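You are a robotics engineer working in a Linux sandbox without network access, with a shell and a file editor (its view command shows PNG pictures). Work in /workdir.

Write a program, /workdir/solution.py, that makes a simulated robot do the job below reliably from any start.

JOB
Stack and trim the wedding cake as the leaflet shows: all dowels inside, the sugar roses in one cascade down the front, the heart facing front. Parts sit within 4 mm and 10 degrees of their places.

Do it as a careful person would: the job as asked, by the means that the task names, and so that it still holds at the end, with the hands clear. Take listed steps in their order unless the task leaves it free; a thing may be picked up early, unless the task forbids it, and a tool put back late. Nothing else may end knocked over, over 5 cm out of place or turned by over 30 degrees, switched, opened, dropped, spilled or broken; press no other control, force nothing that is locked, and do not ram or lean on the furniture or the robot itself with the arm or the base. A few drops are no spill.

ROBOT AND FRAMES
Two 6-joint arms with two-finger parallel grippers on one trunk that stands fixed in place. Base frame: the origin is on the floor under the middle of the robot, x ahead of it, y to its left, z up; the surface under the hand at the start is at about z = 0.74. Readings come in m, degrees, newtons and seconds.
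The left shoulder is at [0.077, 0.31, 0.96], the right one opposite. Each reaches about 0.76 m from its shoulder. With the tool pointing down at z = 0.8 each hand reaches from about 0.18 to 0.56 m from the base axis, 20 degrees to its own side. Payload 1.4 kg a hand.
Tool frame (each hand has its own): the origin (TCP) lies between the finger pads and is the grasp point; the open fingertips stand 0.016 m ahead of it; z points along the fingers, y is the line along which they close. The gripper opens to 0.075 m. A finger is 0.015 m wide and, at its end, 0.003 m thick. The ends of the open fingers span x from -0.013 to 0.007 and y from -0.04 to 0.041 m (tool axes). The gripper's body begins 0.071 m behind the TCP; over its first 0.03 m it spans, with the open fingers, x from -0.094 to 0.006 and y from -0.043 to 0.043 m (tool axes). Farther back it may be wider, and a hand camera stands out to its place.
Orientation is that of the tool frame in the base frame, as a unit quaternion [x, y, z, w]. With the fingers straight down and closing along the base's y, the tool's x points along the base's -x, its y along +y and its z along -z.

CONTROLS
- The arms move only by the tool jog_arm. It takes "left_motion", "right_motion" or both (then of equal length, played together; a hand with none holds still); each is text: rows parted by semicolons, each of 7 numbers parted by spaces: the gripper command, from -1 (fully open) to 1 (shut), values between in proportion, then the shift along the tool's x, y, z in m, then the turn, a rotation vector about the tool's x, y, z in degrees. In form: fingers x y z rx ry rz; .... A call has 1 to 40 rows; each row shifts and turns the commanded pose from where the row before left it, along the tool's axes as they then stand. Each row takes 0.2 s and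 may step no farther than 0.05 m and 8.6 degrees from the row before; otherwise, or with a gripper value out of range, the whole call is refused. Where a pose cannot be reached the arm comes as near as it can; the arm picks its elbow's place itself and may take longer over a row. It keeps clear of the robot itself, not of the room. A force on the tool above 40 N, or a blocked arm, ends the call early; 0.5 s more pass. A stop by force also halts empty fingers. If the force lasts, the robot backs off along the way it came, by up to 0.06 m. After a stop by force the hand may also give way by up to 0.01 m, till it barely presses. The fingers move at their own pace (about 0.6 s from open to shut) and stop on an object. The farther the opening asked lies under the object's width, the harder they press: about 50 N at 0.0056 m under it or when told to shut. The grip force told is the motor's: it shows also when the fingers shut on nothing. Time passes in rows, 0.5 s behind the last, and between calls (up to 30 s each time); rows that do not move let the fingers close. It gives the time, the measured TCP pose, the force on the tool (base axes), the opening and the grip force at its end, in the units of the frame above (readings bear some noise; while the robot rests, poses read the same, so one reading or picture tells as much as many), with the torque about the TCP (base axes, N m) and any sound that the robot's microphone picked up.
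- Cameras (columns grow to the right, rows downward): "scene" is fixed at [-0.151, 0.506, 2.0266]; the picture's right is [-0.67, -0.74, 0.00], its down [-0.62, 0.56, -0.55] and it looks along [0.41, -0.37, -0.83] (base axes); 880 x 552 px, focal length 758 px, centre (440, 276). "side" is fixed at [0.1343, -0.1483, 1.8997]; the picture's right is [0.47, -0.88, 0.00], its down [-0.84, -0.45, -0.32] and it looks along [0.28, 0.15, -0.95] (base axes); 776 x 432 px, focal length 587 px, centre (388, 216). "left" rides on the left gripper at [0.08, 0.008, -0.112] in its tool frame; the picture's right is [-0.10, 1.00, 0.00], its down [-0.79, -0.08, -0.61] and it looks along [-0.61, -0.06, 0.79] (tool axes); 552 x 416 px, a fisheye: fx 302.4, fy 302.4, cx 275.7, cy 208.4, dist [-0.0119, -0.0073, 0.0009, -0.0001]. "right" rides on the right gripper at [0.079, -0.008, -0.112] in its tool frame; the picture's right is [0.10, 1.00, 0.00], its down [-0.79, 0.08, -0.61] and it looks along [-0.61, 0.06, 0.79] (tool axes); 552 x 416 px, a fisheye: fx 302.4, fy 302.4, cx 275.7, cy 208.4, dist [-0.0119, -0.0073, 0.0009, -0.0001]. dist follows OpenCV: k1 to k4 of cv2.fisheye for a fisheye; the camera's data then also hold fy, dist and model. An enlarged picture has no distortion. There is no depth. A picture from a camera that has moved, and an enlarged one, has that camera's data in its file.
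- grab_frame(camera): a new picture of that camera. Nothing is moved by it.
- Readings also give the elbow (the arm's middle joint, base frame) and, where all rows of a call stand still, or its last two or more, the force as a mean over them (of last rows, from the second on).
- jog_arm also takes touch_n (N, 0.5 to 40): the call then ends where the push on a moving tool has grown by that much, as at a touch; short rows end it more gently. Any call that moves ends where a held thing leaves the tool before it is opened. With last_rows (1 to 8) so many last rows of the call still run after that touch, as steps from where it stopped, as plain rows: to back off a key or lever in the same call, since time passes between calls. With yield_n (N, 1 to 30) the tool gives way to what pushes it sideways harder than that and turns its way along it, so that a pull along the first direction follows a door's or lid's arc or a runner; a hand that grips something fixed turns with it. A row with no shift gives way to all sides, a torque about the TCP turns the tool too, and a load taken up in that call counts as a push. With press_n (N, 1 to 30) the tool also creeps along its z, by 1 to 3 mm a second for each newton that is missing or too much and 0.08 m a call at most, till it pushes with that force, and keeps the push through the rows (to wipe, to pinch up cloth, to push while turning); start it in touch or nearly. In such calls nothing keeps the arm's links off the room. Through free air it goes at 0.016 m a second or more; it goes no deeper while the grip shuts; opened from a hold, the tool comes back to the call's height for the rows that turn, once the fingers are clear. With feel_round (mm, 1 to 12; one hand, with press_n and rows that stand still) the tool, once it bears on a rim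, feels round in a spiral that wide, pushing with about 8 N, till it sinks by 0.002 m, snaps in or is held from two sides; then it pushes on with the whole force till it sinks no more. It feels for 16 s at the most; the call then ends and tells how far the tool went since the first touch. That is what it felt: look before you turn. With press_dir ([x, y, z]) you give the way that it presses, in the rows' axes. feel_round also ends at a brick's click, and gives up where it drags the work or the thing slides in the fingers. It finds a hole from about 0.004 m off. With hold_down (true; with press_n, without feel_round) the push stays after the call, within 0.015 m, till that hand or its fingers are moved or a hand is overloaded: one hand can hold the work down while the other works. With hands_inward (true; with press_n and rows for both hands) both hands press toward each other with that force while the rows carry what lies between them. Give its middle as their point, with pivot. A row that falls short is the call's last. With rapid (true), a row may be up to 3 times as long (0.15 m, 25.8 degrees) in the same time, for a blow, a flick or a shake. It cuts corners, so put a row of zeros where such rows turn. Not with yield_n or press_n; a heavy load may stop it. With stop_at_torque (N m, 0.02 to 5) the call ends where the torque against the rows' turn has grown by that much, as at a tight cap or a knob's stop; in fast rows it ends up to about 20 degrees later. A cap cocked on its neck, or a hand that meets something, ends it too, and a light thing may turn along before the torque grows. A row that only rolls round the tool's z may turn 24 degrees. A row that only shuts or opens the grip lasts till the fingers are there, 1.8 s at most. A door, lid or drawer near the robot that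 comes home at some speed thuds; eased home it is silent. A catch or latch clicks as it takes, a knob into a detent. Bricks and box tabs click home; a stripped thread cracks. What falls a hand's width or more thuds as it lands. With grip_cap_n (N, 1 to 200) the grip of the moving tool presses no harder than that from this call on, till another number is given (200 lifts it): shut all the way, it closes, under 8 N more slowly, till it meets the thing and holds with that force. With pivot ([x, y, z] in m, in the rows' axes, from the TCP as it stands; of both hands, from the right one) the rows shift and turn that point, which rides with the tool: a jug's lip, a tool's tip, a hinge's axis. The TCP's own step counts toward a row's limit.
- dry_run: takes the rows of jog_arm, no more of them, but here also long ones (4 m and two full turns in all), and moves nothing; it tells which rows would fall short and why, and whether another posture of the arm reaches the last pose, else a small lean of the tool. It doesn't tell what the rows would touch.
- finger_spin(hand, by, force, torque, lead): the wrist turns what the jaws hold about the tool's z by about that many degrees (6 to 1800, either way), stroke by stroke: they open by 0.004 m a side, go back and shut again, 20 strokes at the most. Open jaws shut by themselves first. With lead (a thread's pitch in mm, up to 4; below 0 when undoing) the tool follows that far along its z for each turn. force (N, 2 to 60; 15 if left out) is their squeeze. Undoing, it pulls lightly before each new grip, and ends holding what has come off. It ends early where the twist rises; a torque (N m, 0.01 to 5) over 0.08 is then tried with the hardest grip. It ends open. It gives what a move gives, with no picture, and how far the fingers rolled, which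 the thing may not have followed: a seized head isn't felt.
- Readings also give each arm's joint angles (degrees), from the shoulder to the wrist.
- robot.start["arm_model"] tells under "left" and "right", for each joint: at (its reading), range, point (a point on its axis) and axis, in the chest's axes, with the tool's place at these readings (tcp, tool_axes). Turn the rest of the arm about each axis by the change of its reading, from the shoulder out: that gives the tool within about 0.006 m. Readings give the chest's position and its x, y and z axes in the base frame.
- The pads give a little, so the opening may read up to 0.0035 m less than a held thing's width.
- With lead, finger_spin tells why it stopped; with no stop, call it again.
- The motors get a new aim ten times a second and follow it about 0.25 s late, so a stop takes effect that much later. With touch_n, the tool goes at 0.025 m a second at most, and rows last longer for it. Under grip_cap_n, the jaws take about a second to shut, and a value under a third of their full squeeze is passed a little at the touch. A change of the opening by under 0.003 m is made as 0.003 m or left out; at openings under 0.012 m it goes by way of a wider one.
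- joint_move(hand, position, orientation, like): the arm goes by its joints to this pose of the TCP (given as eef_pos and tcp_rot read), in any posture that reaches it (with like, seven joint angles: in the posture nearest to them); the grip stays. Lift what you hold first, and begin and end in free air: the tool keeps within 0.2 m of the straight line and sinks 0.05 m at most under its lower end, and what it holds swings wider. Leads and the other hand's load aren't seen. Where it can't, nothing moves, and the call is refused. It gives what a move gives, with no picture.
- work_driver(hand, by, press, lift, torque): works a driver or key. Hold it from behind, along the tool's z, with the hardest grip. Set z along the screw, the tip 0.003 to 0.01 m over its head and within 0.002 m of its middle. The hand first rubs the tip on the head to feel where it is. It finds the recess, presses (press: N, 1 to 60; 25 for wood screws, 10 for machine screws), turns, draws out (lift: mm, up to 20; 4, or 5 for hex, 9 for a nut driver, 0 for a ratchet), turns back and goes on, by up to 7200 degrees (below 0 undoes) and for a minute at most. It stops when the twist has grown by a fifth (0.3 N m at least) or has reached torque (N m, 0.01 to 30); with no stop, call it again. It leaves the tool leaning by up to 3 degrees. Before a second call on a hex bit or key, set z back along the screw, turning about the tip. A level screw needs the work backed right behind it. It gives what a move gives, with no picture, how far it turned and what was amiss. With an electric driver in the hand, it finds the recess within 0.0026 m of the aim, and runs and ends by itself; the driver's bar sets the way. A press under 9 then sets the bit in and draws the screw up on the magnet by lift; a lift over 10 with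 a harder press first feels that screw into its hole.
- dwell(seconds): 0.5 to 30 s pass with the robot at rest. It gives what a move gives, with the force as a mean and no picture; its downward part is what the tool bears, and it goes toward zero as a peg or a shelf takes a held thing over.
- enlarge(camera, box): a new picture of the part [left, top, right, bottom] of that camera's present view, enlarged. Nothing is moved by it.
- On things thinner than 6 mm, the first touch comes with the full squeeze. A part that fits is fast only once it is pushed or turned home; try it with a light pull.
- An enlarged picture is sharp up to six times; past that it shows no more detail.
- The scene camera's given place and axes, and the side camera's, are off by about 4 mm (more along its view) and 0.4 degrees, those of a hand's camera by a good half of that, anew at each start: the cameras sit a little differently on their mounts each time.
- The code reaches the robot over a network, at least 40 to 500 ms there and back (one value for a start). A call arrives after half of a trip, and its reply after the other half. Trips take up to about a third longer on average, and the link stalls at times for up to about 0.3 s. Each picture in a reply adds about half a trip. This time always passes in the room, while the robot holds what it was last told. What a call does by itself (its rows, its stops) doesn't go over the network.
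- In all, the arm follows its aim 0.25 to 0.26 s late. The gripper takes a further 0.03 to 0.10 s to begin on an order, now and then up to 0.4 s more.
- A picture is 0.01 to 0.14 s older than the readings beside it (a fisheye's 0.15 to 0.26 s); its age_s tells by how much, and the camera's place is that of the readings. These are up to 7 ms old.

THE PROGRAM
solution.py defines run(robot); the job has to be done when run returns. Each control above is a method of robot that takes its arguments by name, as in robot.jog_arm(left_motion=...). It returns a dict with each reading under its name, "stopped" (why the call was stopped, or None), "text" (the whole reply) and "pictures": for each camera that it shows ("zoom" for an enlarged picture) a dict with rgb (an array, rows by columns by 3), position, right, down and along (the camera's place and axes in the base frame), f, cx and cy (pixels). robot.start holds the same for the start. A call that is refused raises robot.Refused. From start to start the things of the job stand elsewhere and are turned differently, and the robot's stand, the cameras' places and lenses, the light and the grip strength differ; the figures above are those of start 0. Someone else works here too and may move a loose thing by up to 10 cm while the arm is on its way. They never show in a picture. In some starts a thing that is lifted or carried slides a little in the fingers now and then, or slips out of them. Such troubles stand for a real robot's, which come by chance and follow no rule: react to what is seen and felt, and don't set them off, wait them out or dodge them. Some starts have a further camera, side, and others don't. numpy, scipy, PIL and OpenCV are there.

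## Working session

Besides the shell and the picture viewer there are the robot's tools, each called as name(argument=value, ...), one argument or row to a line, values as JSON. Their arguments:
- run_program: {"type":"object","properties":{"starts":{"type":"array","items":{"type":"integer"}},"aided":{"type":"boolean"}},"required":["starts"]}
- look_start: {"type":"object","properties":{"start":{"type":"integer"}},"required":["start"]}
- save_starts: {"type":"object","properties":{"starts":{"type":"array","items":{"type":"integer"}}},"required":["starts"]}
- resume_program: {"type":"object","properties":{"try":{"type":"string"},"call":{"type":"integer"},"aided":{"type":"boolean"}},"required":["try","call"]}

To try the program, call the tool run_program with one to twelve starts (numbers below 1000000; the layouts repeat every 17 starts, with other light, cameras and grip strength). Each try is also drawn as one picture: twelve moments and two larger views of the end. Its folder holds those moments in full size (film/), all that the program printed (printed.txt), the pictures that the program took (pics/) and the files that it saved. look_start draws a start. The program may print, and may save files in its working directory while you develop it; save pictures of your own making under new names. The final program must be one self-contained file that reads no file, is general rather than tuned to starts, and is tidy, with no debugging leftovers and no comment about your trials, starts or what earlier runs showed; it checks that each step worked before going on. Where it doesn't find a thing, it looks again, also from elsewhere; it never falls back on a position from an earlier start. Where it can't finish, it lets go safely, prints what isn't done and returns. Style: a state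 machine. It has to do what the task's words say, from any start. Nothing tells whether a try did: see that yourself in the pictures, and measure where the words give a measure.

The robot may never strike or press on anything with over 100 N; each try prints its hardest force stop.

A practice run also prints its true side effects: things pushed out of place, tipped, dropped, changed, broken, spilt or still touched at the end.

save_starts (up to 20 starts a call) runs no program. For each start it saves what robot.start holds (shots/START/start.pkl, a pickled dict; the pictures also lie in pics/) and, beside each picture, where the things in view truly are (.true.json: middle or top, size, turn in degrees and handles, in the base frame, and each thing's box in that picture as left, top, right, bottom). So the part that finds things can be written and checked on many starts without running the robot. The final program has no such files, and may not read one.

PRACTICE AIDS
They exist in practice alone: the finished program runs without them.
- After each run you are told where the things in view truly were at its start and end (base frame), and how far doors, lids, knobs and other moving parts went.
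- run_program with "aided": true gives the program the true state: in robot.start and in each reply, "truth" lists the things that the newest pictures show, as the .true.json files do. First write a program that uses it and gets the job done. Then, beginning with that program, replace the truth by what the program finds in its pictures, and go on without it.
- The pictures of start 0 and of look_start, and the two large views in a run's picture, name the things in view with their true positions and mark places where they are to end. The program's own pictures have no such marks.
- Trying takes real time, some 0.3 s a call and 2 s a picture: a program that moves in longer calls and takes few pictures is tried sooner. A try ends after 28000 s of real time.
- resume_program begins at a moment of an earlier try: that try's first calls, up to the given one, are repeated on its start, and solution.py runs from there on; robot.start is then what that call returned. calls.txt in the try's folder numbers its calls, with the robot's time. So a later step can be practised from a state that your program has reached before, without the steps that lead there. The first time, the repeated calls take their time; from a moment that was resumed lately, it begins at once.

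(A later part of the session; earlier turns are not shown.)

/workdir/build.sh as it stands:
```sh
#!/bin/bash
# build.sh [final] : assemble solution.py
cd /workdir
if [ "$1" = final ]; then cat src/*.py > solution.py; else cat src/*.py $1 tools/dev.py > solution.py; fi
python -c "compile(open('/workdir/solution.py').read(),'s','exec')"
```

```bash
cd /workdir && cat src/i_see.py; cat tools/dev.py; cat tools/pl.py; cat x/e6.py
```

```text
# ----------------------------------------------------------------------------------------------
# Keeping track of the things
# ----------------------------------------------------------------------------------------------
class Watch:
    """Updates the world, and the arms' corrections, from pictures."""

    def __init__(self, world, fixed, arms):
        self.world, self.fixed, self.arms = world, fixed, arms

    def screened(self, view, thing):
        """The view without the parts in which a hand, its load or a nearer thing may hide the thing."""
        distance = np.inf if thing.offset is None else length((thing.base.place - view.eye)[:2])
        models = [other.placed() for other in self.world.standing(thing.base)
                  if length((other.place - view.eye)[:2]) < distance and other is not self.world.leaflet]
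        loads = [part.placed() for arm in self.arms for part in arm.parts]
        return view.behind(models + loads + [arm.gripper() for arm in self.arms])

    def search(self, camera, view, thing, centre, span):
        """Looks for the thing around a point. Returns whether it was found."""
        for guess in likely_poses(self.screened(view, thing), thing, centre, span, 3):
            bulk = thing.whole().bulk()
            small = bulk * view.f / length(guess[:3, 3] - view.eye) < 70
            closer = camera.look(carry(guess, thing.model.solids[0].middle), 1.5 * bulk) if small else view
            placed, quality = best_pose(self.screened(closer, thing), thing, guess, camera.slack)
            if quality > thing.sure and tilt_of(placed) < 3 * camera.slack[1] + 1:
                self.accept(camera, closer, thing, placed)
                return True
        return False

    def accept(self, camera, view, thing, placed):
        """Things stand upright on the table: any tilt or wrong height in what a hand's camera sees is the arm's."""
        eye = carry(camera.pose, camera.lens.eye)
        axis = np.cross(placed[:3, 2], UP)
        level = pose(eye) @ pose(axes=turned(unit(axis) * tilt_of(placed))) @ pose(-eye)
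        level = raised(level, TABLE + thing.rise - (level @ placed)[2, 3])
        seen = level @ placed
        if camera in self.arms:
            camera.correct(level)
        if thing.offset is not None:
            turn = yaw_of(seen) - yaw_of(thing.pose)
            seen = seen @ upright((0, 0, 0), wrap(turn, thing.period) - turn)
        thing.put(upright(seen[:3, 3], yaw_of(seen)))
        if thing is self.world.block:
            view = copy.copy(view)
            view.move(level)
            self.sort_roses(view)

    def survey(self, things, cameras):
        """Looks for the things all over the table, with one camera after the other."""
        for camera in cameras:
            missing = [thing for thing in things if thing.offset is None and thing.footprint is not None]
            view = camera.look() if missing else None
            for thing in missing:
                before = camera.pose
                if self.search(camera, view, thing, (0.5, 0.0), 0.68):
                    view.move(camera.pose @ inverse(before))

    def place_leaflet(self):
        """Where no camera shows the leaflet, it counts as standing close behind the cake."""
        cake = self.world.large.place
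        placed, quality = max((find_leaflet(camera.look(), self.world.leaflet, cake) for camera in self.fixed), key=lambda trial: trial[1])
        self.world.leaflet.put(placed if quality > 0.75 else upright([cake[0] + 0.18, cake[1], TABLE]))

    def locate(self, arm, thing):
        """Finds a standing thing from where the hand is, also if it has been moved."""
        view = arm.look()
        clear, shift = self.screened(view, thing), 0.008 + 0.045 * length(thing.place - view.eye)
        placed, quality = seek(clear, thing.whole(), [thing.pose], (shift,) * 3 + (3,) * 3)
        if thing.fixed:
            if quality < thing.sure:
                raise Trouble(f"the {thing.name} is not in sight")
            arm.correct(thing.pose @ inverse(placed))
            return
        placed, quality = best_turn(clear, thing, placed, arm.slack)
        if quality > thing.sure:
            self.accept(arm, view, thing, placed)
        elif not self.search(arm, view, thing, thing.place, 0.16):
            thing.put(None)
            raise Trouble(f"the {thing.name} is not where it was")

    def register(self, arm, thing):
        """Corrects the arm's pose by a thing that it has just located."""
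        view = self.screened(arm.look(), thing)
        placed, quality = fit(view, thing.whole(), thing.pose, (0.004,) * 3 + (1.0,) * 3, 0.005)
        if quality < thing.sure:
            placed, quality = max((placed, quality), seek(view, thing.whole(), [thing.pose], (0.006,) * 3 + (1.5,) * 3), key=lambda trial: trial[1])
        if quality < 0.75 * thing.sure:
            raise Trouble(f"the {thing.name} is not in sight")
        arm.correct(thing.pose @ inverse(placed))

    def orbit(self, arm, view, tier):
        """The round cake looks alike from all sides: only the holes tell how far around it the hand is."""
        view = self.screened(view, tier)
        placed = fit(view, self.world.cake_around(tier).moved(inverse(tier.pose)), tier.pose, (0.004,) * 3 + (1.0, 1.0, 0.1), 0.006)[0]
        placed = placed @ upright((0, 0, 0), turn_by_holes(view, tier, placed, np.arange(-10, 10.1, 0.25)))
        note('orbit', arm.name, '%.1f' % yaw_of(placed @ inverse(tier.pose)))
        return tier.pose @ inverse(placed)

    def see_together(self, holder, watcher, part, slot, rough):
        """Corrects the poses of both arms, and the part's place in the fingers, by how both see it over the cake."""
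        at = (part.foot + slot.mouth) / 2 + 0.25 * part.height * UP
        radius = max(0.7 * part.height, 0.05, 1.7 * part.radius) + 0.6 * length(part.foot - slot.mouth) + 0.015 * rough
        views = [holder.look() if part.weight else holder.look(at, radius), watcher.look(at, radius)]
        if rough and slot.is_hole:
            for arm, view, error in [(arm, view, self.orbit(arm, view, slot.host)) for arm, view in zip((holder, watcher), views)]:
                arm.correct(error)
                view.move(error)
        bare = [view.behind([arm.gripper() for arm in self.arms], 0.001) for view in views]
        cake, tool, axis = self.world.cake_around(slot.host), holder.pose, pose(slot.host.place)
        spread, around = ((0.004,) * 3 + (2.0,) * 3, 2.0) if rough else ((0.002,) * 3 + (0.7,) * 3, 0.3)
        soft = 0.02 if part.weight else 1e-6
        sight = unit(part.foot - bare[1].eye)    # the watcher cannot tell well how far off the part is along this line

        def settle(offset):
            sights = [(view.behind([part.model.moved(tool @ offset)], 0.003 if rough else 0.001), cake) for view in bare]
            sights += [(view, part.model + cake.moved(inverse(tool @ offset), 0)) for view in bare]

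            def changes(values):
                hand = axis @ upright((0, 0, 0), values[18]) @ inverse(axis) @ nudged(tool, values) @ inverse(tool)
                return hand, nudged(axis, values[6:]) @ inverse(axis), nudged(np.eye(4), values[12:]) @ offset, 1 + values[19:21]

            def place(values):
                hand, eye, grasp, scales = changes(values)
                held = tool @ grasp @ stretched(scales)
                return [inverse(hand), inverse(eye), held, inverse(eye) @ pose(values[21] * sight) @ hand @ held]

            spreads = (*spread, 0.002, 0.002, 0.002, 0.3, 0.3, around, 0.0015, 0.0005, 0.0015, 1, 3, 1, around, soft, soft, 0.004)
            reach = np.array([0.008, 0.003, 0.005, 0.008] if rough else [0.004, 0.003, 0.004, 0.004])
            values, qualities = adjust(sights, place, spreads, reach)
            return qualities, changes(values)

        qualities, found = settle(part.offset)
        if qualities[3] < 0.7:
            side = copy.copy(bare[1])
            side.move(inverse(tool))
            pivots = [pose(axes=turned([0, angle, 0])) for angle in (0, -6, 6, -12, 12, -20, 20, -30, 30)]
            trial = settle(seek(side, part.model.moved(part.offset), pivots, (0.008, 0.0005, 0.008, 1, 5, 1))[0] @ part.offset)
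            note('SEEK', qualities * 10, trial[0] * 10)
            if trial[0].sum() > qualities.sum() + 0.15:
                qualities, found = trial
        _ST['both'] = qualities, found  # note(
        if np.any(qualities < ([0.35, 0.35, 0.1, 0.1] if rough else [0.35, 0.35, 0.3, 0.6 * part.sure])):
            raise Trouble(f"the {part.name} is not seen over the cake")
        holder.correct(found[0])
        watcher.correct(found[1])
        part.put(found[2], holder).reshape(part.scales * found[3])

    def height_in(self, cameras, part, slot):
        """How high a part that was let go stands over its seat, or None if none of the cameras sees it there.

        A dowel that is all the way in does not show.
        """
        cake = self.world.large
        for camera in cameras:
            view = camera.look(slot.mouth, max(0.06, 1.7 * part.radius))
            clear = self.screened(view, cake)
            placed, quality = fit(clear, cake.whole(), cake.pose, (0.002,) * 3 + (0.3,) * 3, 0.004)
            if quality < cake.sure:
                placed = max((placed, quality), seek(clear, cake.whole(), [cake.pose], (0.008,) * 3 + (1.0,) * 3), key=lambda trial: trial[1])[0]
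            view.move(cake.pose @ inverse(placed))
            view, trials = view.behind([arm.gripper() for arm in self.arms]), []
            for height in np.arange(0, slot.depth + 0.004, 0.004):
                guess = raised(part.pose, height)
                model = part.model + slot.host.model.moved(inverse(guess) @ slot.host.pose, 0)
                trials.append(fit(view, model, guess, (0.0005, 0.0005, 0.002, 0.5, 0.5, 2), 0.003))
            placed, quality = max(trials, key=lambda trial: trial[1])
            note('heights', np.array([t[1] for t in trials[:9]]) * 10, 'best %.2f at %.1f yaw %.1f' % (quality, 1000 * (placed[2, 3] - slot.pose[2, 3]), wrap(yaw_of(placed) - yaw_of(slot.pose))), camera.name)
            height = placed[2, 3] - slot.pose[2, 3]
            if quality > (0.85 if height > 0.003 else 0.5) * part.sure:
                if part.weight:
                    self.measure_dents(view, part, placed)
                return height
            if "dowel" in part.name:
                return 0.0
        note('UNSEEN')
        return None

    @staticmethod
    def measure_dents(view, tier, placed):
        """A tier stays a little narrower where it was gripped, and its holes move with that."""
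        values, (quality,) = adjust([(view, tier.model)], lambda values: [nudged(placed, values) @ stretched(1 + values[6:])],
                                    (0.0007, 0.0007, 0.0005, 0.3, 0.3, 2, 0.02, 0.02), 0.005)
        note('dents', tier.scales * 100, tier.scales * (1 + values[6:]) * 100, 'q %.2f' % quality)
        if quality > tier.sure:
            tier.reshape(tier.scales * (1 + values[6:]))

    def sort_roses(self, view):
        """Names the roses in the flower block by their colour; the two that look most so are pink."""
        roses = self.world.roses
        for rose in set(roses) & set(self.world.block.parts):
            spots = carry(rose.pose, lathe([(3, 40), (6, 39)], sides=6))
            rose.pinkness += np.mean((view.likeness("pink", spots) - view.likeness("blue", spots)) * view.shows(view.project(spots)))
        for rank, rose in enumerate(sorted(roses, key=lambda rose: -rose.pinkness)):
            rose.name = "pink rose" if rank < 2 else "blue rose"


# ---- development logging (not part of the final program)
import os, pickle, time as _time
np.set_printoptions(precision=1, suppress=True, linewidth=220)
_TXT=open('texts.txt','w'); _LOG=open('log.txt','w'); _ST={'t':0,'n':0,'pic':0,'robot':None}; _MOVES=[]
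def note(*a): print('[%3d %5.0f]'%(_ST['n'],_ST['t']),*a,file=_LOG,flush=True)
class _Robot:
    def __init__(s,r): s._r=r; s.start=r.start; s.Refused=r.Refused
    def __getattr__(s,k):
        f=getattr(s._r,k)
        def g(**kw):
            o=f(**kw); _ST['n']+=1; _ST['t']=o.get('time',_ST['t'])
            if k not in('enlarge','grab_frame'): print(_ST['n'],k,repr(o.get('stopped')),o.get('text','').replace('\n',' // '),file=_TXT,flush=True)
            if o.get('stopped'): note('STOP',o['stopped'][:110])
            for w in ('thud','click','crack'):
                if w in o.get('text',''): note('SOUND',[l for l in o['text'].split('\n') if w in l])
            if 'truth' in o: _ST['truth']=o['truth']
            if k in('jog_arm','dwell'): _ST['last']=o
            return o
        return g
_fit=fit; _adjust=adjust; _FITS={}
def adjust(sights,place,spread,reach):
    v,Q=_adjust(sights,place,spread,reach)
    for (view,model),T,q in zip(sights,place(v),Q):
        eye=carry(inverse(T),view.eye); X=model.edges(eye,5*length(eye-model.solids[0].middle)/view.f)[0]
        if len(X):
            u=view.project(carry(T,X)); _FITS.setdefault(getattr(view,'n',0),[]).append((q,u[view.shows(u)].astype(np.float16),len(sights)))
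    return v,Q
def fit(view,model,guess,spread,reach):
    T,q=_fit(view,model,guess,spread,reach)
    _ST['fit']=(q,(T[:3,3]-guess[:3,3])*1000,turn_of(unit(T[:3,:3].T).T@unit(guess[:3,:3].T))); return T,q
_seek=seek
def seek(view,model,guesses,spread,rounds=2):
    T,q=_seek(view,model,guesses,spread,rounds); guess=guesses[0]
    _ST['fit']=(q,(T[:3,3]-guess[:3,3])*1000,turn_of(unit(T[:3,:3].T).T@unit(guess[:3,:3].T))); return T,q
_bt=best_turn
def best_turn(view,thing,placed,slack):
    T,q=_bt(view,thing,placed,slack); _ST['fit']=(q,*_ST['fit'][1:]); return T,q
_look=Camera.look
def _l(c,*a):
    v=_look(c,*a); v.n=_ST['n']; return v
Camera.look=_l
def _wrap(cls,name,fmt,static=False):
    f=getattr(cls,name)
    def g(*a,**k):
        try: r=f(*a,**k)
        except Trouble as e: note(name,'TROUBLE',e,*(_F() if name!='see_together' else [_ST['both'][0]*10])); raise
        m=fmt(r,*a,**k)
        if m is not None: note(name,*m)
        return r
    setattr(cls,name,staticmethod(g) if static else g)
_F=lambda:('q %.2f'%_ST['fit'][0],_ST['fit'][1],_ST['fit'][2])
_wrap(Watch,'locate',lambda r,s,a,t:(a.name,t.name,*_F(),'at',t.place*1000,'%.1f'%yaw_of(t.pose),'corr',a.shift*1000,turn_of(a.twist)))
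_wrap(Watch,'search',lambda r,s,c,v,t,*a:(c.name,t.name,(t.place*1000,round(yaw_of(t.pose))) if r else None,'q %.2f'%_ST.get('fit',[0])[0]))
_wrap(Watch,'register',lambda r,s,a,t:(a.name,t.name,*_F()))
_wrap(Watch,'see_together',lambda r,s,h,w,p,*k:('q',(_ST['both'][0]*100).astype(int),'sq',p.scales*100,'off',(inverse(p.offset)[:3,3])*1000,'lean %.1f'%(180-tilt_of(p.offset)),'H',turn_of(_ST['both'][1][0][:3,:3])))
_wrap(Arm,'close',lambda r,a,f:(a.name,'w %.1f'%(a.opening*1000),_ST['last'][a.name+'_finger_force']))
_go=Arm.go
def _g(a,*goals,**k):
    q0=joints_of(a.root,a.reading); r=_go(a,*goals,**k); e=inverse(goals[-1])@a.pose
    _MOVES.append((a.name,_ST['n'],q0,joints_of(a.root,a.as_read(goals[-1])),joints_of(a.root,a.command),joints_of(a.root,a.reading),[p.name for p in a.parts],k.get('free',True),r,a.load,a.root))
    note('  go',a.name,len(goals),goals[-1][:3,3]*1000,np.array(heading_and_lean(goals[-1])),'err',(a.pose[:3,3]-goals[-1][:3,3])*1000,'%.1f'%length(turn_of(e[:3,:3])),'w %.1f'%(a.opening*1000),*(['F',np.array(_ST['last'][a.name+'_force'])] if not k.get('free',True) else [])); return r
Arm.go=_g
import sys,types,glob
_M=types.ModuleType('sol'); sys.modules['sol']=_M
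for _c in (View,Solid,Model,Thing,Slot,World,Camera,Arm,Watch,Job,Hold,Plan): _c.__module__='sol'; setattr(_M,_c.__name__,_c)
View.__getstate__=lambda s:{**s.__dict__,'colours':None,'hidden':None}
View.__copy__=lambda s:(lambda v:(v.__dict__.update(s.__dict__),v)[1])(View.__new__(View))
class _P(pickle.Pickler):
    def persistent_id(s,o): return 'robot' if isinstance(o,_Robot) else None
class _U(pickle.Unpickler):
    def persistent_load(s,i): return _ST['robot']
os.makedirs('ck',exist_ok=True)
def _state(name):
    f=getattr(Job,name)
    def g(job,*a):
        note('=====',name); _ST['job']=job
        with open('ck/%d.pkl'%_ST['n'],'wb') as o: _P(o).dump((name,job))
        return f(job,*a)
    g.__name__=name; setattr(Job,name,g)
for _n in 'survey choose approach grip set_down carry align enter seat release check press recover finish give_up put_back pick_up'.split():
    if hasattr(Job,_n): _state(_n)
def _snap(name):
    f=getattr(Watch,name)
    def g(*a,**k):
        if _ST.get('job') and not os.path.exists('ck/%d.pkl'%_ST['n']):
            with open('ck/%d.pkl'%_ST['n'],'wb') as o: _P(o).dump((name,_ST['job']))
        return f(*a,**k)
    setattr(Watch,name,g)
for _n in ('locate','see_together','height_in'): _snap(_n)
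def restore(path):
    name,job=_U(open(path,'rb')).load(); W=World(); _ST['n']=int(os.path.basename(path)[:-4])
    for old,new in zip(job.world.things,W.things):
        for k,v in new.__dict__.items():
            if k not in('carrier','offset','parts','name','pinkness','scales','done') or not hasattr(old,k): setattr(old,k,v)
    for t in job.world.things:
        if t.__dict__.get('squash',1)!=1: t.scales=np.where(abs(polar(1,[45,135])@t.offset[1,:3])>0.7,t.squash,1); t.squash=1
        t.reshape(t.scales)
    for s in [*job.todo,job.slot,job.origin]:
        if s is not None and 'seat' in s.__dict__: s.plain_seat=s.__dict__.pop('seat')
    steps=job.world.leaflet_steps()[-len(job.todo):] if job.todo else []
    if [s.kind for s in steps]==[s.kind for s in job.todo]:
        for old,new in zip(job.todo,steps): old.__dict__.update(new.__dict__)
    for k,v in W.__dict__.items():
        if not hasattr(job.world,k): setattr(job.world,k,v)
    for k,v in Job(_ST['robot0']).__dict__.items():
        if not hasattr(job,k): setattr(job,k,v)
    job.robot=_ST['robot']
    return name,job
_print=print
def print(*a,**k):
    if 'file' not in k: note('PRINT',*a)
    _print(*a,**k)
_run=run
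def run(robot):
    t0=_time.process_time(); R=_ST['robot']=_Robot(robot); _ST['robot0']=types.SimpleNamespace(start=pickle.load(open(glob.glob('/workdir/shots/*/start.pkl')[0],'rb')))
    try:
        if robot.start.get('time',0)>1:
            name,job=restore(open('/workdir/resume.txt').read().strip()); open('offset.txt','w').write(str(_ST['n']))
            if 'experiment' in globals(): experiment(job,R)
            else: job.run(getattr(job,name))
        else: _run(R)
    finally:
        note('cpu %.0f'%(_time.process_time()-t0)); pickle.dump(_FITS,open('fits.pkl','wb')); pickle.dump(_MOVES,open('moves.pkl','wb'))
exec(open('/workdir/tools/s1.py').read().split("if __name__")[0])
np.set_printoptions(precision=0)
LAST=[0]
def note(*a): LAST[0]=a[1]
class FR:
    def __init__(s,n): s.start=pickle.load(open('/workdir/shots/%d/start.pkl'%n,'rb'))
SV=pickle.load(open('/workdir/my/survey.pkl','rb'))
CAKE=[(.45,-.1),(.4,.1),(.45,-.1),(.4,-.1),(.45,-.1),(.45,-.1),(.4,-.05),(.4,.05),(.45,-.1),(.45,-.05),(.4,.05),(.45,-.1),(.45,-.1),(.4,-.05),(.45,-.05),(.5,0),(.45,0)]
def world(n):
    W=World(); R=FR(n); tp=true_poses(n); W.large.put(upright([*CAKE[n],0.85]))
    for key in ('medium','small','rack','block','heart'):
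        th=getattr(W,key)
        if key in tp: th.put(upright([*tp[key][0][:2],TABLE+th.rise],tp[key][1]))
        else:
            T,q=max((SV[n,c,key] for c in('scene','side')),key=lambda x:x[1])
            if q<0.6:
                r=[t for t in truth(n) if 'rose' in t['name']]; print('block?',q,[(t['name'][:4],t['centre'],t['yaw']) for t in r])
            th.put(upright([*T[:2,3],TABLE+th.rise],yaw_of(T)))
    for r,c in zip(W.roses,'blue pink blue blue pink'.split()): r.name=c+' rose'
    fn='/workdir/my/leaf%d.npy'%n
    if not os.path.exists(fn): np.save(fn,max((find_leaflet(View(R.start['pictures'][c]),W.leaflet,W.large.place) for c in('scene','side')),key=lambda t:t[1])[0])
    W.leaflet.put(np.load(fn)); return W,[Arm(R,'left'),Arm(R,'right')]
if __name__=='__main__':
  for n in map(int,sys.argv[1:]) if len(sys.argv)>1 else range(17):
    W,A=world(n); line='%2d'%n; t0=time.time(); S=W.leaflet_steps()
    for a in A: a.opening=0.014
    if os.environ.get('RH'):
        for r in W.roses: r.hold=r.hold._replace(height=float(os.environ['RH'].split(',')[0])*MM,short=float(os.environ['RH'].split(',')[1])*MM)
    for slot in S:
      for leg in range(2):
        P=best_move(W,A,W.spare(slot.kind) if leg==0 else [P.part],slot); c=P.cost
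        if P.cost>3 and leg==0 and 'dowel' not in slot.kind:
            stops=free_spots(W,P.part) if not slot.is_hole else [[s for s in S[S.index(slot)+1:] if s.kind==slot.kind and s.host is slot.host]]
            P=plan_detour(W,A,P.part,slot,stops,min(P.cost-1.5,20)) or P
        end=P.slot.pose@upright((0,0,0),P.spin)@P.grasp
        if 'dowel' in slot.kind: line+=' %s%.1f'%(P.arm.name[0],P.cost)
        else: line+=' |%s %s%.1f %.0f>%.0f/%.0f'%(slot.kind[0] if P.slot is slot else '(%.0f %s)'%(c,(P.slot.pose[:2,3]-P.part.place[:2])*100),P.arm.name[0],P.cost,heading_and_lean(P.part.pose@P.grasp)[0],*heading_and_lean(end))
        if np.isfinite(P.cost) and P.slot.host is not None:
            T=plan_posts(W,A[1-A.index(P.arm)],P.slot,P.arm,end)[0]; c=LAST[0][0]; B=gripper_balls(.075); H=gripper_balls(.035); dk=pose(polar(-0.05,heading_and_lean(end)[0],0.06))@end; gp=(length(carry(T,B[:,:3])[:,None]-carry(dk,H[:,:3]))-B[:,3:]-H[:,3]).min(); line+=' w%.0f g%.0f l%.0f @%.0f,%.0f'%(c,gp*100,heading_and_lean(T)[1],abs(heading_and_lean(T)[0]-heading_and_lean(end)[0]),100*length((carry(T,A[0].lens.eye)-P.slot.mouth)[:2]))
        P.part.put(P.slot.seat,P.slot.host)
        if P.slot is slot: P.part.done=True; break
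    if os.environ.get('RH'): line=' |'.join(x for x in line.split(' |') if x[0] in 'bp(' and 'w' not in x)
    print(line,'%.0fs'%(time.time()-t0))
def run(robot):
    job=Job(robot); job.todo=[s for s in job.todo if 'tier' in s.kind]; job.run(job.prepare)
```

```bash
cd /workdir && ./build.sh && (timeout 550 python tools/pl.py 0 1 2 3 4 5 6 7 8 > my/pl_a.txt 2>&1 & timeout 550 python tools/pl.py 9 10 11 12 13 14 15 16 > my/pl_b.txt 2>&1; wait); cat my/pl_a.txt my/pl_b.txt | sed -E 's/ w[0-9]+ g-?[0-9]+ l[0-9]+ @[0-9]+,[0-9]+//g'
```

```text
 0 l0.9 l0.1 l0.1 l0.1 |(inf [-6. -7.]) l0.6 45>-75/28 |m r0.3 105>45/32 l2.8 r2.0 l1.2 |s r0.0 -12>45/32 |b r3.2 -6>-40/40 |p r1.4 -6>-20/44 |b r0.9 4>0/44 |p r1.1 -6>10/44 |b r0.8 -16>50/44 |h r2.3 -42>90/48 41s
 1 l0.0 l0.0 l0.0 l0.0 |m l2.3 6>45/24 l1.7 l1.5 l1.3 |s l0.3 -62>-45/28 |b l1.4 -12>-60/48 |p l0.9 -32>-30/40 |b r1.2 18>0/44 |p r1.3 18>10/44 |b r0.8 8>50/44 |(5 [0. 0.]) r1.1 -78>-0/36 |h r1.8 -0>90/48 39s
 2 l0.9 l0.1 l0.1 l0.0 |m r0.0 51>45/32 l2.8 r1.9 l1.2 |s r0.3 -76>45/32 |b r3.2 -15>-40/40 |p r1.4 -5>-20/44 |b r0.9 -5>0/44 |p r1.1 -5>10/44 |b r0.8 -15>50/44 |h r3.9 -11>90/36 48s
 3 l0.3 l0.0 l0.0 l0.0 |(inf [0. 0.]) l0.7 -64>45/28 |m r0.3 45>45/36 l2.0 r1.5 l1.2 |s r0.1 -33>45/32 |b r3.4 -11>-40/40 |p r1.5 -1>-20/40 |b r1.0 -11>-0/44 |p r1.1 -1>10/44 |b r0.8 9>50/44 |h r2.6 -68>90/36 36s
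 4 l0.9 l0.1 l0.1 l0.1 |m r0.6 119>45/28 l2.8 r1.9 l1.2 |s r0.0 -25>45/32 |b r3.2 1>-40/40 |p r1.4 -9>-20/44 |b r0.9 -9>-0/44 |p r1.2 -29>10/40 |b r1.0 -39>50/40 |h r3.9 -16>90/36 51s
 5 l0.9 l0.1 l0.1 l0.0 |m l1.6 -85>-45/44 l2.8 r2.2 l1.2 |s r0.2 -39>45/32 |b r3.2 -14>-40/40 |p r1.4 -4>-20/40 |b r0.9 -4>0/44 |p r1.1 -14>10/40 |b r0.9 16>50/44 |h r2.9 58>90/48 27s
 6 l0.0 l0.0 l0.0 l0.0 |m l0.2 27>-45/32 l1.7 l1.6 l1.2 |s r0.2 -53>45/32 |b r5.1 -6>-40/40 |p r1.6 4>-20/40 |b r1.0 -6>-0/44 |p r1.2 4>10/44 |b r0.8 4>50/44 |h r4.4 -122>90/36 57s
 7 l0.0 l0.0 l0.0 l0.0 |(4 [0. 0.]) l0.4 -39>45/28 |m l0.2 -45>-45/28 l1.7 l1.5 l1.2 |s r0.3 33>45/36 |b l4.5 -11>-60/52 |p r2.2 9>-20/44 |b r1.1 9>0/44 |p r1.2 19>10/44 |b r0.8 9>50/44 |h r1.2 20>90/48 27s
 8 l0.9 l0.1 l0.1 l0.0 |m r0.4 92>45/36 l2.8 l2.3 l1.2 |s r0.7 40>45/32 |b r3.2 -3>-40/40 |p r1.4 -13>-20/44 |b r0.9 -13>0/44 |p r1.1 -13>10/44 |b r0.8 -13>50/44 |h r4.0 -54>90/36 33s
 9 l0.3 l0.0 l0.0 l0.0 |(inf [0. 0.]) l1.1 -81>45/24 |m l0.5 -45>-45/36 l2.0 l1.8 l1.2 |s r0.7 -50>45/40 |b r5.1 5>-40/40 |p r1.5 5>-20/44 |b r1.0 -5>-0/44 |p r1.1 -5>10/44 |b r0.8 -15>50/44 |(7 [ 7. -0.]) r1.6 7>-45/24 |h r1.7 -45>90/48 53s
10 l0.0 l0.0 l0.0 l0.0 |m l2.1 93>-45/20 l1.7 l1.5 l1.2 |s r0.5 24>45/36 |b l2.5 -49>-60/48 |p l1.3 -19>-30/48 |b r1.1 11>0/44 |p r1.2 21>10/44 |b r0.8 41>50/44 |h r1.4 52>90/48 31s
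11 l0.9 l0.1 l0.1 l0.2 |(inf [-2. -8.]) l1.3 72>-75/24 |m r0.3 105>45/32 l2.8 r1.9 l1.2 |s r0.2 -48>45/32 |b r3.2 2>-40/40 |p r1.4 -8>-20/44 |b r0.9 -8>-0/44 |p r1.1 2>10/44 |b r0.8 -18>50/44 |h r3.1 -93>90/48 65s
12 l0.9 l0.1 l0.1 l0.1 |(inf [-6.  2.]) l1.0 52>-75/28 |m r0.3 105>45/32 l2.8 l2.3 l1.2 |s r0.3 -46>45/28 |b r3.2 -17>-40/40 |p r1.4 -7>-20/44 |b r0.9 -17>0/44 |p r1.1 -7>10/44 |b r0.8 13>50/44 |h r2.4 -19>90/48 39s
13 l0.0 l0.0 l0.0 l0.0 |(5 [0. 0.]) l1.0 44>-75/24 |m r0.2 105>45/28 l1.7 l1.6 l1.2 |s r0.1 -2>45/32 |b r5.1 -10>-40/40 |p r1.6 0>-20/40 |b r1.0 10>0/44 |p r1.3 -20>10/40 |b r1.0 -40>50/40 |h r2.1 -93>90/44 40s
14 l0.3 l0.0 l0.0 l0.0 |m l0.7 51>-45/36 l2.0 l1.8 l1.2 |(18 [-43.  45.]) r10.0 -35>60/68 |s r0.1 60>45/36 |b r5.1 11>-40/40 |p r1.5 1>-20/44 |b r1.0 1>-0/44 |p r1.2 -19>10/44 |b r0.8 21>50/44 |h r1.9 -55>90/48 45s
15 l0.4 l0.1 l0.0 l0.0 |m l0.7 -64>-45/40 l2.0 l1.7 l1.2 |s l0.9 -50>-45/44 |b l2.1 -41>-60/52 |p r1.4 9>-20/44 |b r1.0 -1>-0/44 |p r1.1 9>10/44 |b r0.8 -1>50/44 |h r9.3 -94>90/52 38s
16 l0.0 l0.0 l0.0 l0.0 |(inf [0. 0.]) l0.7 64>-45/28 |m l0.3 45>-45/32 l1.7 l1.6 l1.2 |s r1.0 -97>45/40 |(13 [-19.  23.]) r1.0 6>-0/44 |b l3.4 -10>-60/44 |p r1.5 6>-20/44 |b r1.0 -4>-0/44 |p r1.2 -4>10/44 |b r0.8 -4>50/44 |h l2.4 4>-90/48 35s
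```

run_program(
  starts=[218,219,220,544,205,206,207,208,209],
)

```text
start 218: the program ran to its end; ended at 962 s after 610 calls; force stops 0; side effects: none; picture: runs/044_start218/film.png
truly, at the start (base frame, m): long dowel middle [0.598, 0.313, 0.786], turned -97.0 degrees; long dowel middle [0.592, 0.263, 0.786], turned -97.0 degrees; long dowel middle [0.585, 0.213, 0.786], turned -97.0 degrees; long dowel middle [0.579, 0.164, 0.786], turned -97.0 degrees; medium cake tier middle [0.352, 0.265, 0.786], turned 6.0 degrees; short dowel middle [0.545, 0.294, 0.777], turned -97.0 degrees; short dowel middle [0.539, 0.245, 0.777], turned -97.0 degrees; short dowel middle [0.532, 0.195, 0.777], turned -97.0 degrees; small cake tier middle [0.764, -0.307, 0.78], turned -170.0 degrees; blue sugar rose middle [0.557, -0.225, 0.775], turned -89.0 degrees; pink sugar rose middle [0.558, -0.285, 0.775], turned -89.0 degrees; blue sugar rose middle [0.559, -0.345, 0.775], turned -89.0 degrees; pink sugar rose middle [0.503, -0.256, 0.775], turned -89.0 degrees; blue sugar rose middle [0.504, -0.316, 0.775], turned -89.0 degrees; heart topper middle [0.414, -0.312, 0.78], turned 125.0 degrees; sugar flower block middle [0.531, -0.285, 0.754], turned -89.0 degrees
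truly, at the end (base frame, m): long dowel middle [0.483, -0.083, 0.812], turned -166.0 degrees; long dowel middle [0.482, -0.018, 0.812], turned -135.0 degrees; long dowel middle [0.418, -0.083, 0.812], turned -140.0 degrees; long dowel middle [0.417, -0.017, 0.812], turned -120.0 degrees; medium cake tier middle [0.45, -0.05, 0.896], turned -91.0 degrees; short dowel middle [0.435, -0.075, 0.883], turned -112.0 degrees; short dowel middle [0.48, -0.052, 0.883], turned -125.0 degrees; short dowel middle [0.436, -0.024, 0.883], turned -136.0 degrees; small cake tier middle [0.451, -0.05, 0.952], turned -92.0 degrees; blue sugar rose middle [0.401, 0.022, 0.847], turned -141.0 degrees; pink sugar rose middle [0.392, -0.054, 0.909], turned -72.0 degrees; blue sugar rose middle [0.413, -0.093, 0.909], turned -52.0 degrees; pink sugar rose middle [0.37, -0.012, 0.847], turned -106.0 degrees; blue sugar rose middle [0.363, -0.056, 0.847], turned -80.0 degrees; heart topper middle [0.451, -0.05, 1.008], turned 178.0 degrees; sugar flower block middle [0.53, -0.285, 0.754], turned -89.0 degrees
The cake is finished.

start 219: the program ran to its end; ended at 792 s after 591 calls; force stops 0; side effects: none; picture: runs/044_start219/film.png
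truly, at the start (base frame, m): long dowel middle [0.555, 0.382, 0.786], turned -70.0 degrees; long dowel middle [0.572, 0.335, 0.786], turned -70.0 degrees; long dowel middle [0.588, 0.288, 0.786], turned -70.0 degrees; long dowel middle [0.605, 0.241, 0.786], turned -70.0 degrees; medium cake tier middle [0.373, 0.23, 0.786], turned -109.0 degrees; short dowel middle [0.516, 0.341, 0.777], turned -70.0 degrees; short dowel middle [0.533, 0.294, 0.777], turned -70.0 degrees; short dowel middle [0.55, 0.247, 0.777], turned -70.0 degrees; small cake tier middle [0.318, -0.101, 0.78], turned -5.0 degrees; blue sugar rose middle [0.491, -0.2, 0.775], turned -81.0 degrees; pink sugar rose middle [0.5, -0.26, 0.775], turned -81.0 degrees; blue sugar rose middle [0.51, -0.319, 0.775], turned -81.0 degrees; pink sugar rose middle [0.442, -0.239, 0.775], turned -81.0 degrees; blue sugar rose middle [0.452, -0.298, 0.775], turned -81.0 degrees; heart topper middle [0.575, -0.428, 0.78], turned 86.0 degrees; sugar flower block middle [0.474, -0.264, 0.754], turned -81.0 degrees
truly, at the end (base frame, m): long dowel middle [0.533, -0.033, 0.812], turned -99.0 degrees; long dowel middle [0.532, 0.032, 0.812], turned -109.0 degrees; long dowel middle [0.468, -0.032, 0.812], turned -111.0 degrees; long dowel middle [0.468, 0.032, 0.812], turned -89.0 degrees; medium cake tier middle [0.5, 0.0, 0.896], turned -92.0 degrees; short dowel middle [0.529, -0.001, 0.883], turned -104.0 degrees; short dowel middle [0.485, -0.025, 0.883], turned -78.0 degrees; short dowel middle [0.486, 0.026, 0.883], turned -122.0 degrees; small cake tier middle [0.501, 0.001, 0.952], turned -1.0 degrees; blue sugar rose middle [0.451, 0.073, 0.847], turned -101.0 degrees; pink sugar rose middle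 [0.443, -0.003, 0.909], turned -71.0 degrees; blue sugar rose middle [0.462, -0.042, 0.909], turned -31.0 degrees; pink sugar rose middle [0.421, 0.038, 0.847], turned -110.0 degrees; blue sugar rose middle [0.412, -0.007, 0.847], turned -65.0 degrees; heart topper middle [0.501, 0.0, 1.008], turned -91.0 degrees; sugar flower block middle [0.473, -0.264, 0.754], turned -80.0 degrees
The cake is finished.

start 220: the program ran to its end; ended at 1141 s after 678 calls; force stops 0; side effects: none; picture: runs/044_start220/film.png
truly, at the start (base frame, m): long dowel middle [0.562, 0.363, 0.786], turned -80.0 degrees; long dowel middle [0.571, 0.313, 0.786], turned -80.0 degrees; long dowel middle [0.58, 0.264, 0.786], turned -80.0 degrees; long dowel middle [0.588, 0.215, 0.786], turned -80.0 degrees; medium cake tier middle [0.382, 0.274, 0.786], turned 109.0 degrees; short dowel middle [0.517, 0.329, 0.777], turned -80.0 degrees; short dowel middle [0.526, 0.28, 0.777], turned -80.0 degrees; short dowel middle [0.535, 0.231, 0.777], turned -80.0 degrees; small cake tier middle [0.309, -0.422, 0.78], turned 128.0 degrees; blue sugar rose middle [0.551, -0.231, 0.775], turned -84.0 degrees; pink sugar rose middle [0.557, -0.291, 0.775], turned -84.0 degrees; blue sugar rose middle [0.563, -0.351, 0.775], turned -84.0 degrees; pink sugar rose middle [0.5, -0.267, 0.775], turned -84.0 degrees; blue sugar rose middle [0.506, -0.326, 0.775], turned -84.0 degrees; heart topper middle [0.357, -0.157, 0.78], turned -176.0 degrees; sugar flower block middle [0.53, -0.294, 0.754], turned -84.0 degrees
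truly, at the end (base frame, m): long dowel middle [0.483, -0.032, 0.812], turned -120.0 degrees; long dowel middle [0.418, 0.032, 0.812], turned -120.0 degrees; long dowel middle [0.482, 0.033, 0.812], turned -105.0 degrees; long dowel middle [0.417, -0.032, 0.812], turned -110.0 degrees; medium cake tier middle [0.45, 0.001, 0.896], turned -91.0 degrees; short dowel middle [0.436, 0.026, 0.883], turned -134.0 degrees; short dowel middle [0.48, 0.0, 0.883], turned -100.0 degrees; short dowel middle [0.435, -0.024, 0.883], turned -81.0 degrees; small cake tier middle [0.45, 0.001, 0.952], turned -87.0 degrees; blue sugar rose middle [0.402, 0.074, 0.847], turned -131.0 degrees; pink sugar rose middle [0.392, -0.005, 0.909], turned -79.0 degrees; blue sugar rose middle [0.412, -0.044, 0.909], turned -30.0 degrees; pink sugar rose middle [0.372, 0.039, 0.847], turned -110.0 degrees; blue sugar rose middle [0.362, -0.005, 0.847], turned -70.0 degrees; heart topper middle [0.45, 0.001, 1.008], turned 92.0 degrees; sugar flower block middle [0.529, -0.294, 0.754], turned -84.0 degrees
The cake is finished.

start 544: the program ran to its end; ended at 1066 s after 764 calls; force stops 0; side effects: none; picture: runs/044_start544/film.png
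truly, at the start (base frame, m): long dowel middle [0.578, 0.251, 0.786], turned -82.0 degrees; long dowel middle [0.585, 0.202, 0.786], turned -82.0 degrees; long dowel middle [0.592, 0.152, 0.786], turned -82.0 degrees; long dowel middle [0.599, 0.103, 0.786], turned -82.0 degrees; medium cake tier middle [0.388, 0.21, 0.786], turned 90.0 degrees; short dowel middle [0.532, 0.219, 0.777], turned -82.0 degrees; short dowel middle [0.539, 0.17, 0.777], turned -82.0 degrees; short dowel middle [0.546, 0.12, 0.777], turned -82.0 degrees; small cake tier middle [0.375, -0.352, 0.78], turned -147.0 degrees; blue sugar rose middle [0.599, -0.29, 0.775], turned -96.0 degrees; pink sugar rose middle [0.592, -0.349, 0.775], turned -96.0 degrees; blue sugar rose middle [0.586, -0.409, 0.775], turned -96.0 degrees; pink sugar rose middle [0.542, -0.314, 0.775], turned -96.0 degrees; blue sugar rose middle [0.535, -0.373, 0.775], turned -96.0 degrees; heart topper middle [0.457, -0.537, 0.78], turned 138.0 degrees; sugar flower block middle [0.565, -0.346, 0.754], turned -96.0 degrees
truly, at the end (base frame, m): long dowel middle [0.482, -0.132, 0.812], turned -120.0 degrees; long dowel middle [0.482, -0.067, 0.812], turned -110.0 degrees; long dowel middle [0.418, -0.133, 0.812], turned -125.0 degrees; long dowel middle [0.417, -0.067, 0.812], turned -108.0 degrees; medium cake tier middle [0.45, -0.099, 0.896], turned -90.0 degrees; short dowel middle [0.478, -0.1, 0.883], turned -104.0 degrees; short dowel middle [0.435, -0.074, 0.883], turned -135.0 degrees; short dowel middle [0.437, -0.124, 0.883], turned -45.0 degrees; small cake tier middle [0.45, -0.099, 0.952], turned -90.0 degrees; blue sugar rose middle [0.362, -0.106, 0.847], turned -91.0 degrees; pink sugar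 rose middle [0.371, -0.062, 0.847], turned -110.0 degrees; blue sugar rose middle [0.414, -0.143, 0.909], turned -19.0 degrees; pink sugar rose middle [0.393, -0.106, 0.909], turned -80.0 degrees; blue sugar rose middle [0.4, -0.027, 0.847], turned -129.0 degrees; heart topper middle [0.451, -0.099, 1.008], turned -180.0 degrees; sugar flower block middle [0.564, -0.346, 0.754], turned -97.0 degrees
In step 'set_down': the medium tier has slipped out of the fingers.
The cake is finished.

start 205: the program ran to its end; ended at 1078 s after 642 calls; force stops 0; side effects: none; picture: runs/044_start205/film.png
truly, at the start (base frame, m): long dowel middle [0.52, 0.478, 0.786], turned -85.0 degrees; long dowel middle [0.524, 0.428, 0.786], turned -85.0 degrees; long dowel middle [0.528, 0.378, 0.786], turned -85.0 degrees; long dowel middle [0.532, 0.328, 0.786], turned -85.0 degrees; medium cake tier middle [0.319, 0.457, 0.786], turned -129.0 degrees; short dowel middle [0.472, 0.449, 0.777], turned -85.0 degrees; short dowel middle [0.476, 0.399, 0.777], turned -85.0 degrees; short dowel middle [0.481, 0.349, 0.777], turned -85.0 degrees; small cake tier middle [0.381, -0.116, 0.78], turned -17.0 degrees; blue sugar rose middle [0.54, -0.088, 0.775], turned -92.0 degrees; pink sugar rose middle [0.538, -0.148, 0.775], turned -92.0 degrees; blue sugar rose middle [0.535, -0.208, 0.775], turned -92.0 degrees; pink sugar rose middle [0.485, -0.116, 0.775], turned -92.0 degrees; blue sugar rose middle [0.482, -0.176, 0.775], turned -92.0 degrees; heart topper middle [0.539, -0.322, 0.78], turned 102.0 degrees; sugar flower block middle [0.511, -0.147, 0.754], turned -92.0 degrees
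truly, at the end (base frame, m): long dowel middle [0.367, 0.133, 0.812], turned -139.0 degrees; long dowel middle [0.433, 0.068, 0.812], turned -152.0 degrees; long dowel middle [0.433, 0.132, 0.812], turned -107.0 degrees; long dowel middle [0.367, 0.068, 0.812], turned -132.0 degrees; medium cake tier middle [0.4, 0.1, 0.896], turned -89.0 degrees; short dowel middle [0.385, 0.125, 0.883], turned -162.0 degrees; short dowel middle [0.428, 0.101, 0.883], turned -132.0 degrees; short dowel middle [0.385, 0.075, 0.883], turned -103.0 degrees; small cake tier middle [0.4, 0.1, 0.952], turned 2.0 degrees; blue sugar rose middle [0.363, 0.055, 0.909], turned -69.0 degrees; pink sugar rose middle [0.342, 0.092, 0.909], turned -99.0 degrees; blue sugar rose middle [0.313, 0.094, 0.847], turned -101.0 degrees; pink sugar rose middle [0.321, 0.139, 0.847], turned -90.0 degrees; blue sugar rose middle [0.35, 0.174, 0.847], turned -101.0 degrees; heart topper middle [0.4, 0.1, 1.008], turned -88.0 degrees; dowel block middle [0.5, 0.401, 0.754], turned -85.0 degrees
The cake is finished.

start 206: the program ran to its end; ended at 885 s after 647 calls; force stops 0; side effects: none; picture: runs/044_start206/film.png
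truly, at the start (base frame, m): long dowel middle [0.616, 0.224, 0.786], turned -100.0 degrees; long dowel middle [0.607, 0.175, 0.786], turned -100.0 degrees; long dowel middle [0.598, 0.126, 0.786], turned -100.0 degrees; long dowel middle [0.589, 0.077, 0.786], turned -100.0 degrees; medium cake tier middle [0.36, 0.12, 0.786], turned -84.0 degrees; short dowel middle [0.562, 0.208, 0.777], turned -100.0 degrees; short dowel middle [0.554, 0.159, 0.777], turned -100.0 degrees; short dowel middle [0.545, 0.11, 0.777], turned -100.0 degrees; small cake tier middle [0.315, -0.431, 0.78], turned -31.0 degrees; blue sugar rose middle [0.529, -0.319, 0.775], turned -115.0 degrees; pink sugar rose middle [0.504, -0.373, 0.775], turned -115.0 degrees; blue sugar rose middle [0.478, -0.427, 0.775], turned -115.0 degrees; pink sugar rose middle [0.468, -0.323, 0.775], turned -115.0 degrees; blue sugar rose middle [0.442, -0.377, 0.775], turned -115.0 degrees; heart topper middle [0.588, -0.499, 0.78], turned 169.0 degrees; large cake tier middle [0.45, -0.1, 0.81], turned -90.0 degrees
truly, at the end (base frame, m): long dowel middle [0.482, -0.133, 0.812], turned -151.0 degrees; long dowel middle [0.417, -0.068, 0.812], turned -127.0 degrees; long dowel middle [0.417, -0.132, 0.812], turned -130.0 degrees; long dowel middle [0.483, -0.068, 0.812], turned -119.0 degrees; medium cake tier middle [0.45, -0.1, 0.896], turned -89.0 degrees; short dowel middle [0.479, -0.1, 0.883], turned -130.0 degrees; short dowel middle [0.436, -0.076, 0.883], turned -128.0 degrees; short dowel middle [0.435, -0.126, 0.883], turned -59.0 degrees; small cake tier middle [0.45, -0.1, 0.952], turned 92.0 degrees; blue sugar rose middle [0.401, -0.027, 0.847], turned -149.0 degrees; pink sugar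 rose middle [0.392, -0.107, 0.909], turned -97.0 degrees; blue sugar rose middle [0.363, -0.106, 0.847], turned -100.0 degrees; pink sugar rose middle [0.372, -0.062, 0.847], turned -130.0 degrees; blue sugar rose middle [0.414, -0.145, 0.909], turned -50.0 degrees; heart topper middle [0.45, -0.1, 1.008], turned -89.0 degrees; sugar flower block middle [0.479, -0.361, 0.754], turned -115.0 degrees
The cake is finished.

start 207: the program ran to its end; ended at 976 s after 662 calls; force stops 0; side effects: none; picture: runs/044_start207/film.png
truly, at the start (base frame, m): long dowel middle [0.512, 0.267, 0.786], turned -76.0 degrees; long dowel middle [0.524, 0.219, 0.786], turned -76.0 degrees; long dowel middle [0.535, 0.17, 0.786], turned -76.0 degrees; long dowel middle [0.547, 0.122, 0.786], turned -76.0 degrees; medium cake tier middle [0.3, 0.215, 0.786], turned 161.0 degrees; short dowel middle [0.469, 0.231, 0.777], turned -76.0 degrees; short dowel middle [0.481, 0.183, 0.777], turned -76.0 degrees; short dowel middle [0.493, 0.134, 0.777], turned -76.0 degrees; small cake tier middle [0.364, -0.358, 0.78], turned 102.0 degrees; blue sugar rose middle [0.545, -0.265, 0.775], turned -81.0 degrees; pink sugar rose middle [0.555, -0.324, 0.775], turned -81.0 degrees; blue sugar rose middle [0.565, -0.383, 0.775], turned -81.0 degrees; pink sugar rose middle [0.497, -0.303, 0.775], turned -81.0 degrees; blue sugar rose middle [0.507, -0.362, 0.775], turned -81.0 degrees; heart topper middle [0.504, -0.502, 0.78], turned -68.0 degrees; large cake tier middle [0.4, -0.1, 0.81], turned -90.0 degrees
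truly, at the end (base frame, m): long dowel middle [0.433, -0.132, 0.812], turned -135.0 degrees; long dowel middle [0.433, -0.067, 0.812], turned -99.0 degrees; long dowel middle [0.367, -0.132, 0.812], turned -109.0 degrees; long dowel middle [0.368, -0.068, 0.812], turned -110.0 degrees; medium cake tier middle [0.4, -0.1, 0.896], turned -88.0 degrees; short dowel middle [0.429, -0.1, 0.883], turned -98.0 degrees; short dowel middle [0.384, -0.076, 0.883], turned -117.0 degrees; short dowel middle [0.387, -0.127, 0.883], turned -58.0 degrees; small cake tier middle [0.4, -0.1, 0.952], turned -178.0 degrees; blue sugar rose middle [0.312, -0.106, 0.847], turned -89.0 degrees; pink sugar rose middle [0.321, -0.062, 0.847], turned -100.0 degrees; blue sugar rose middle [0.351, -0.027, 0.847], turned -110.0 degrees; pink sugar rose middle [0.343, -0.108, 0.909], turned -68.0 degrees; blue sugar rose middle [0.364, -0.146, 0.909], turned -18.0 degrees; heart topper middle [0.4, -0.1, 1.008], turned 91.0 degrees; sugar flower block middle [0.528, -0.328, 0.754], turned -81.0 degrees
The cake is finished.

start 208: the program ran to its end; ended at 963 s after 630 calls; force stops 0; side effects: none; picture: runs/044_start208/film.png
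truly, at the start (base frame, m): long dowel middle [0.618, 0.209, 0.786], turned -101.0 degrees; long dowel middle [0.609, 0.16, 0.786], turned -101.0 degrees; long dowel middle [0.6, 0.111, 0.786], turned -101.0 degrees; long dowel middle [0.591, 0.062, 0.786], turned -101.0 degrees; medium cake tier middle [0.323, 0.122, 0.786], turned -16.0 degrees; short dowel middle [0.565, 0.194, 0.777], turned -101.0 degrees; short dowel middle [0.555, 0.144, 0.777], turned -101.0 degrees; short dowel middle [0.546, 0.095, 0.777], turned -101.0 degrees; small cake tier middle [0.505, -0.52, 0.78], turned -160.0 degrees; blue sugar rose middle [0.447, -0.273, 0.775], turned -99.0 degrees; pink sugar rose middle [0.438, -0.332, 0.775], turned -99.0 degrees; blue sugar rose middle [0.429, -0.392, 0.775], turned -99.0 degrees; pink sugar rose middle [0.389, -0.295, 0.775], turned -99.0 degrees; blue sugar rose middle [0.38, -0.354, 0.775], turned -99.0 degrees; heart topper middle [0.602, -0.362, 0.78], turned -16.0 degrees; sugar flower block middle [0.412, -0.328, 0.754], turned -99.0 degrees
truly, at the end (base frame, m): long dowel middle [0.482, -0.067, 0.812], turned -130.0 degrees; long dowel middle [0.417, -0.132, 0.812], turned -134.0 degrees; long dowel middle [0.482, -0.132, 0.812], turned -137.0 degrees; long dowel middle [0.418, -0.068, 0.812], turned -130.0 degrees; medium cake tier middle [0.45, -0.1, 0.896], turned -89.0 degrees; short dowel middle [0.478, -0.1, 0.883], turned -119.0 degrees; short dowel middle [0.435, -0.076, 0.883], turned -134.0 degrees; short dowel middle [0.436, -0.125, 0.883], turned -59.0 degrees; small cake tier middle [0.45, -0.1, 0.952], turned -90.0 degrees; blue sugar rose middle [0.401, -0.027, 0.847], turned -144.0 degrees; pink sugar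 rose middle [0.371, -0.062, 0.847], turned -110.0 degrees; blue sugar rose middle [0.363, -0.107, 0.847], turned -80.0 degrees; pink sugar rose middle [0.393, -0.106, 0.909], turned -110.0 degrees; blue sugar rose middle [0.413, -0.144, 0.909], turned -69.0 degrees; heart topper middle [0.45, -0.1, 1.008], turned 1.0 degrees; sugar flower block middle [0.411, -0.328, 0.754], turned -98.0 degrees
The cake is finished.

start 209: the program ran to its end; ended at 1011 s after 646 calls; force stops 0; side effects: none; picture: runs/044_start209/film.png
truly, at the start (base frame, m): long dowel middle [0.589, 0.253, 0.786], turned -88.0 degrees; long dowel middle [0.59, 0.203, 0.786], turned -88.0 degrees; long dowel middle [0.592, 0.153, 0.786], turned -88.0 degrees; long dowel middle [0.593, 0.103, 0.786], turned -88.0 degrees; medium cake tier middle [0.38, 0.254, 0.786], turned -130.0 degrees; short dowel middle [0.54, 0.227, 0.777], turned -88.0 degrees; short dowel middle [0.541, 0.177, 0.777], turned -88.0 degrees; short dowel middle [0.542, 0.127, 0.777], turned -88.0 degrees; small cake tier middle [0.309, -0.436, 0.78], turned -84.0 degrees; blue sugar rose middle [0.591, -0.295, 0.775], turned -104.0 degrees; pink sugar rose middle [0.576, -0.353, 0.775], turned -104.0 degrees; blue sugar rose middle [0.561, -0.411, 0.775], turned -104.0 degrees; pink sugar rose middle [0.531, -0.31, 0.775], turned -104.0 degrees; blue sugar rose middle [0.516, -0.368, 0.775], turned -104.0 degrees; heart topper middle [0.384, -0.337, 0.78], turned -122.0 degrees; large cake tier middle [0.45, -0.1, 0.81], turned -90.0 degrees
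truly, at the end (base frame, m): long dowel middle [0.417, -0.067, 0.812], turned -135.0 degrees; long dowel middle [0.482, -0.067, 0.812], turned -119.0 degrees; long dowel middle [0.418, -0.132, 0.812], turned -121.0 degrees; long dowel middle [0.483, -0.132, 0.812], turned -135.0 degrees; medium cake tier middle [0.45, -0.101, 0.896], turned -90.0 degrees; short dowel middle [0.479, -0.1, 0.883], turned -109.0 degrees; short dowel middle [0.436, -0.075, 0.883], turned -137.0 degrees; short dowel middle [0.436, -0.125, 0.883], turned -63.0 degrees; small cake tier middle [0.451, -0.1, 0.952], turned 0.0 degrees; blue sugar rose middle [0.362, -0.106, 0.847], turned -92.0 degrees; pink sugar rose middle [0.371, -0.061, 0.847], turned -121.0 degrees; blue sugar rose middle [0.401, -0.028, 0.847], turned -131.0 degrees; pink sugar rose middle [0.393, -0.106, 0.909], turned -69.0 degrees; blue sugar rose middle [0.413, -0.144, 0.909], turned -70.0 degrees; heart topper middle [0.45, -0.1, 1.008], turned -90.0 degrees; sugar flower block middle [0.549, -0.346, 0.754], turned -104.0 degrees
The cake is finished.
```

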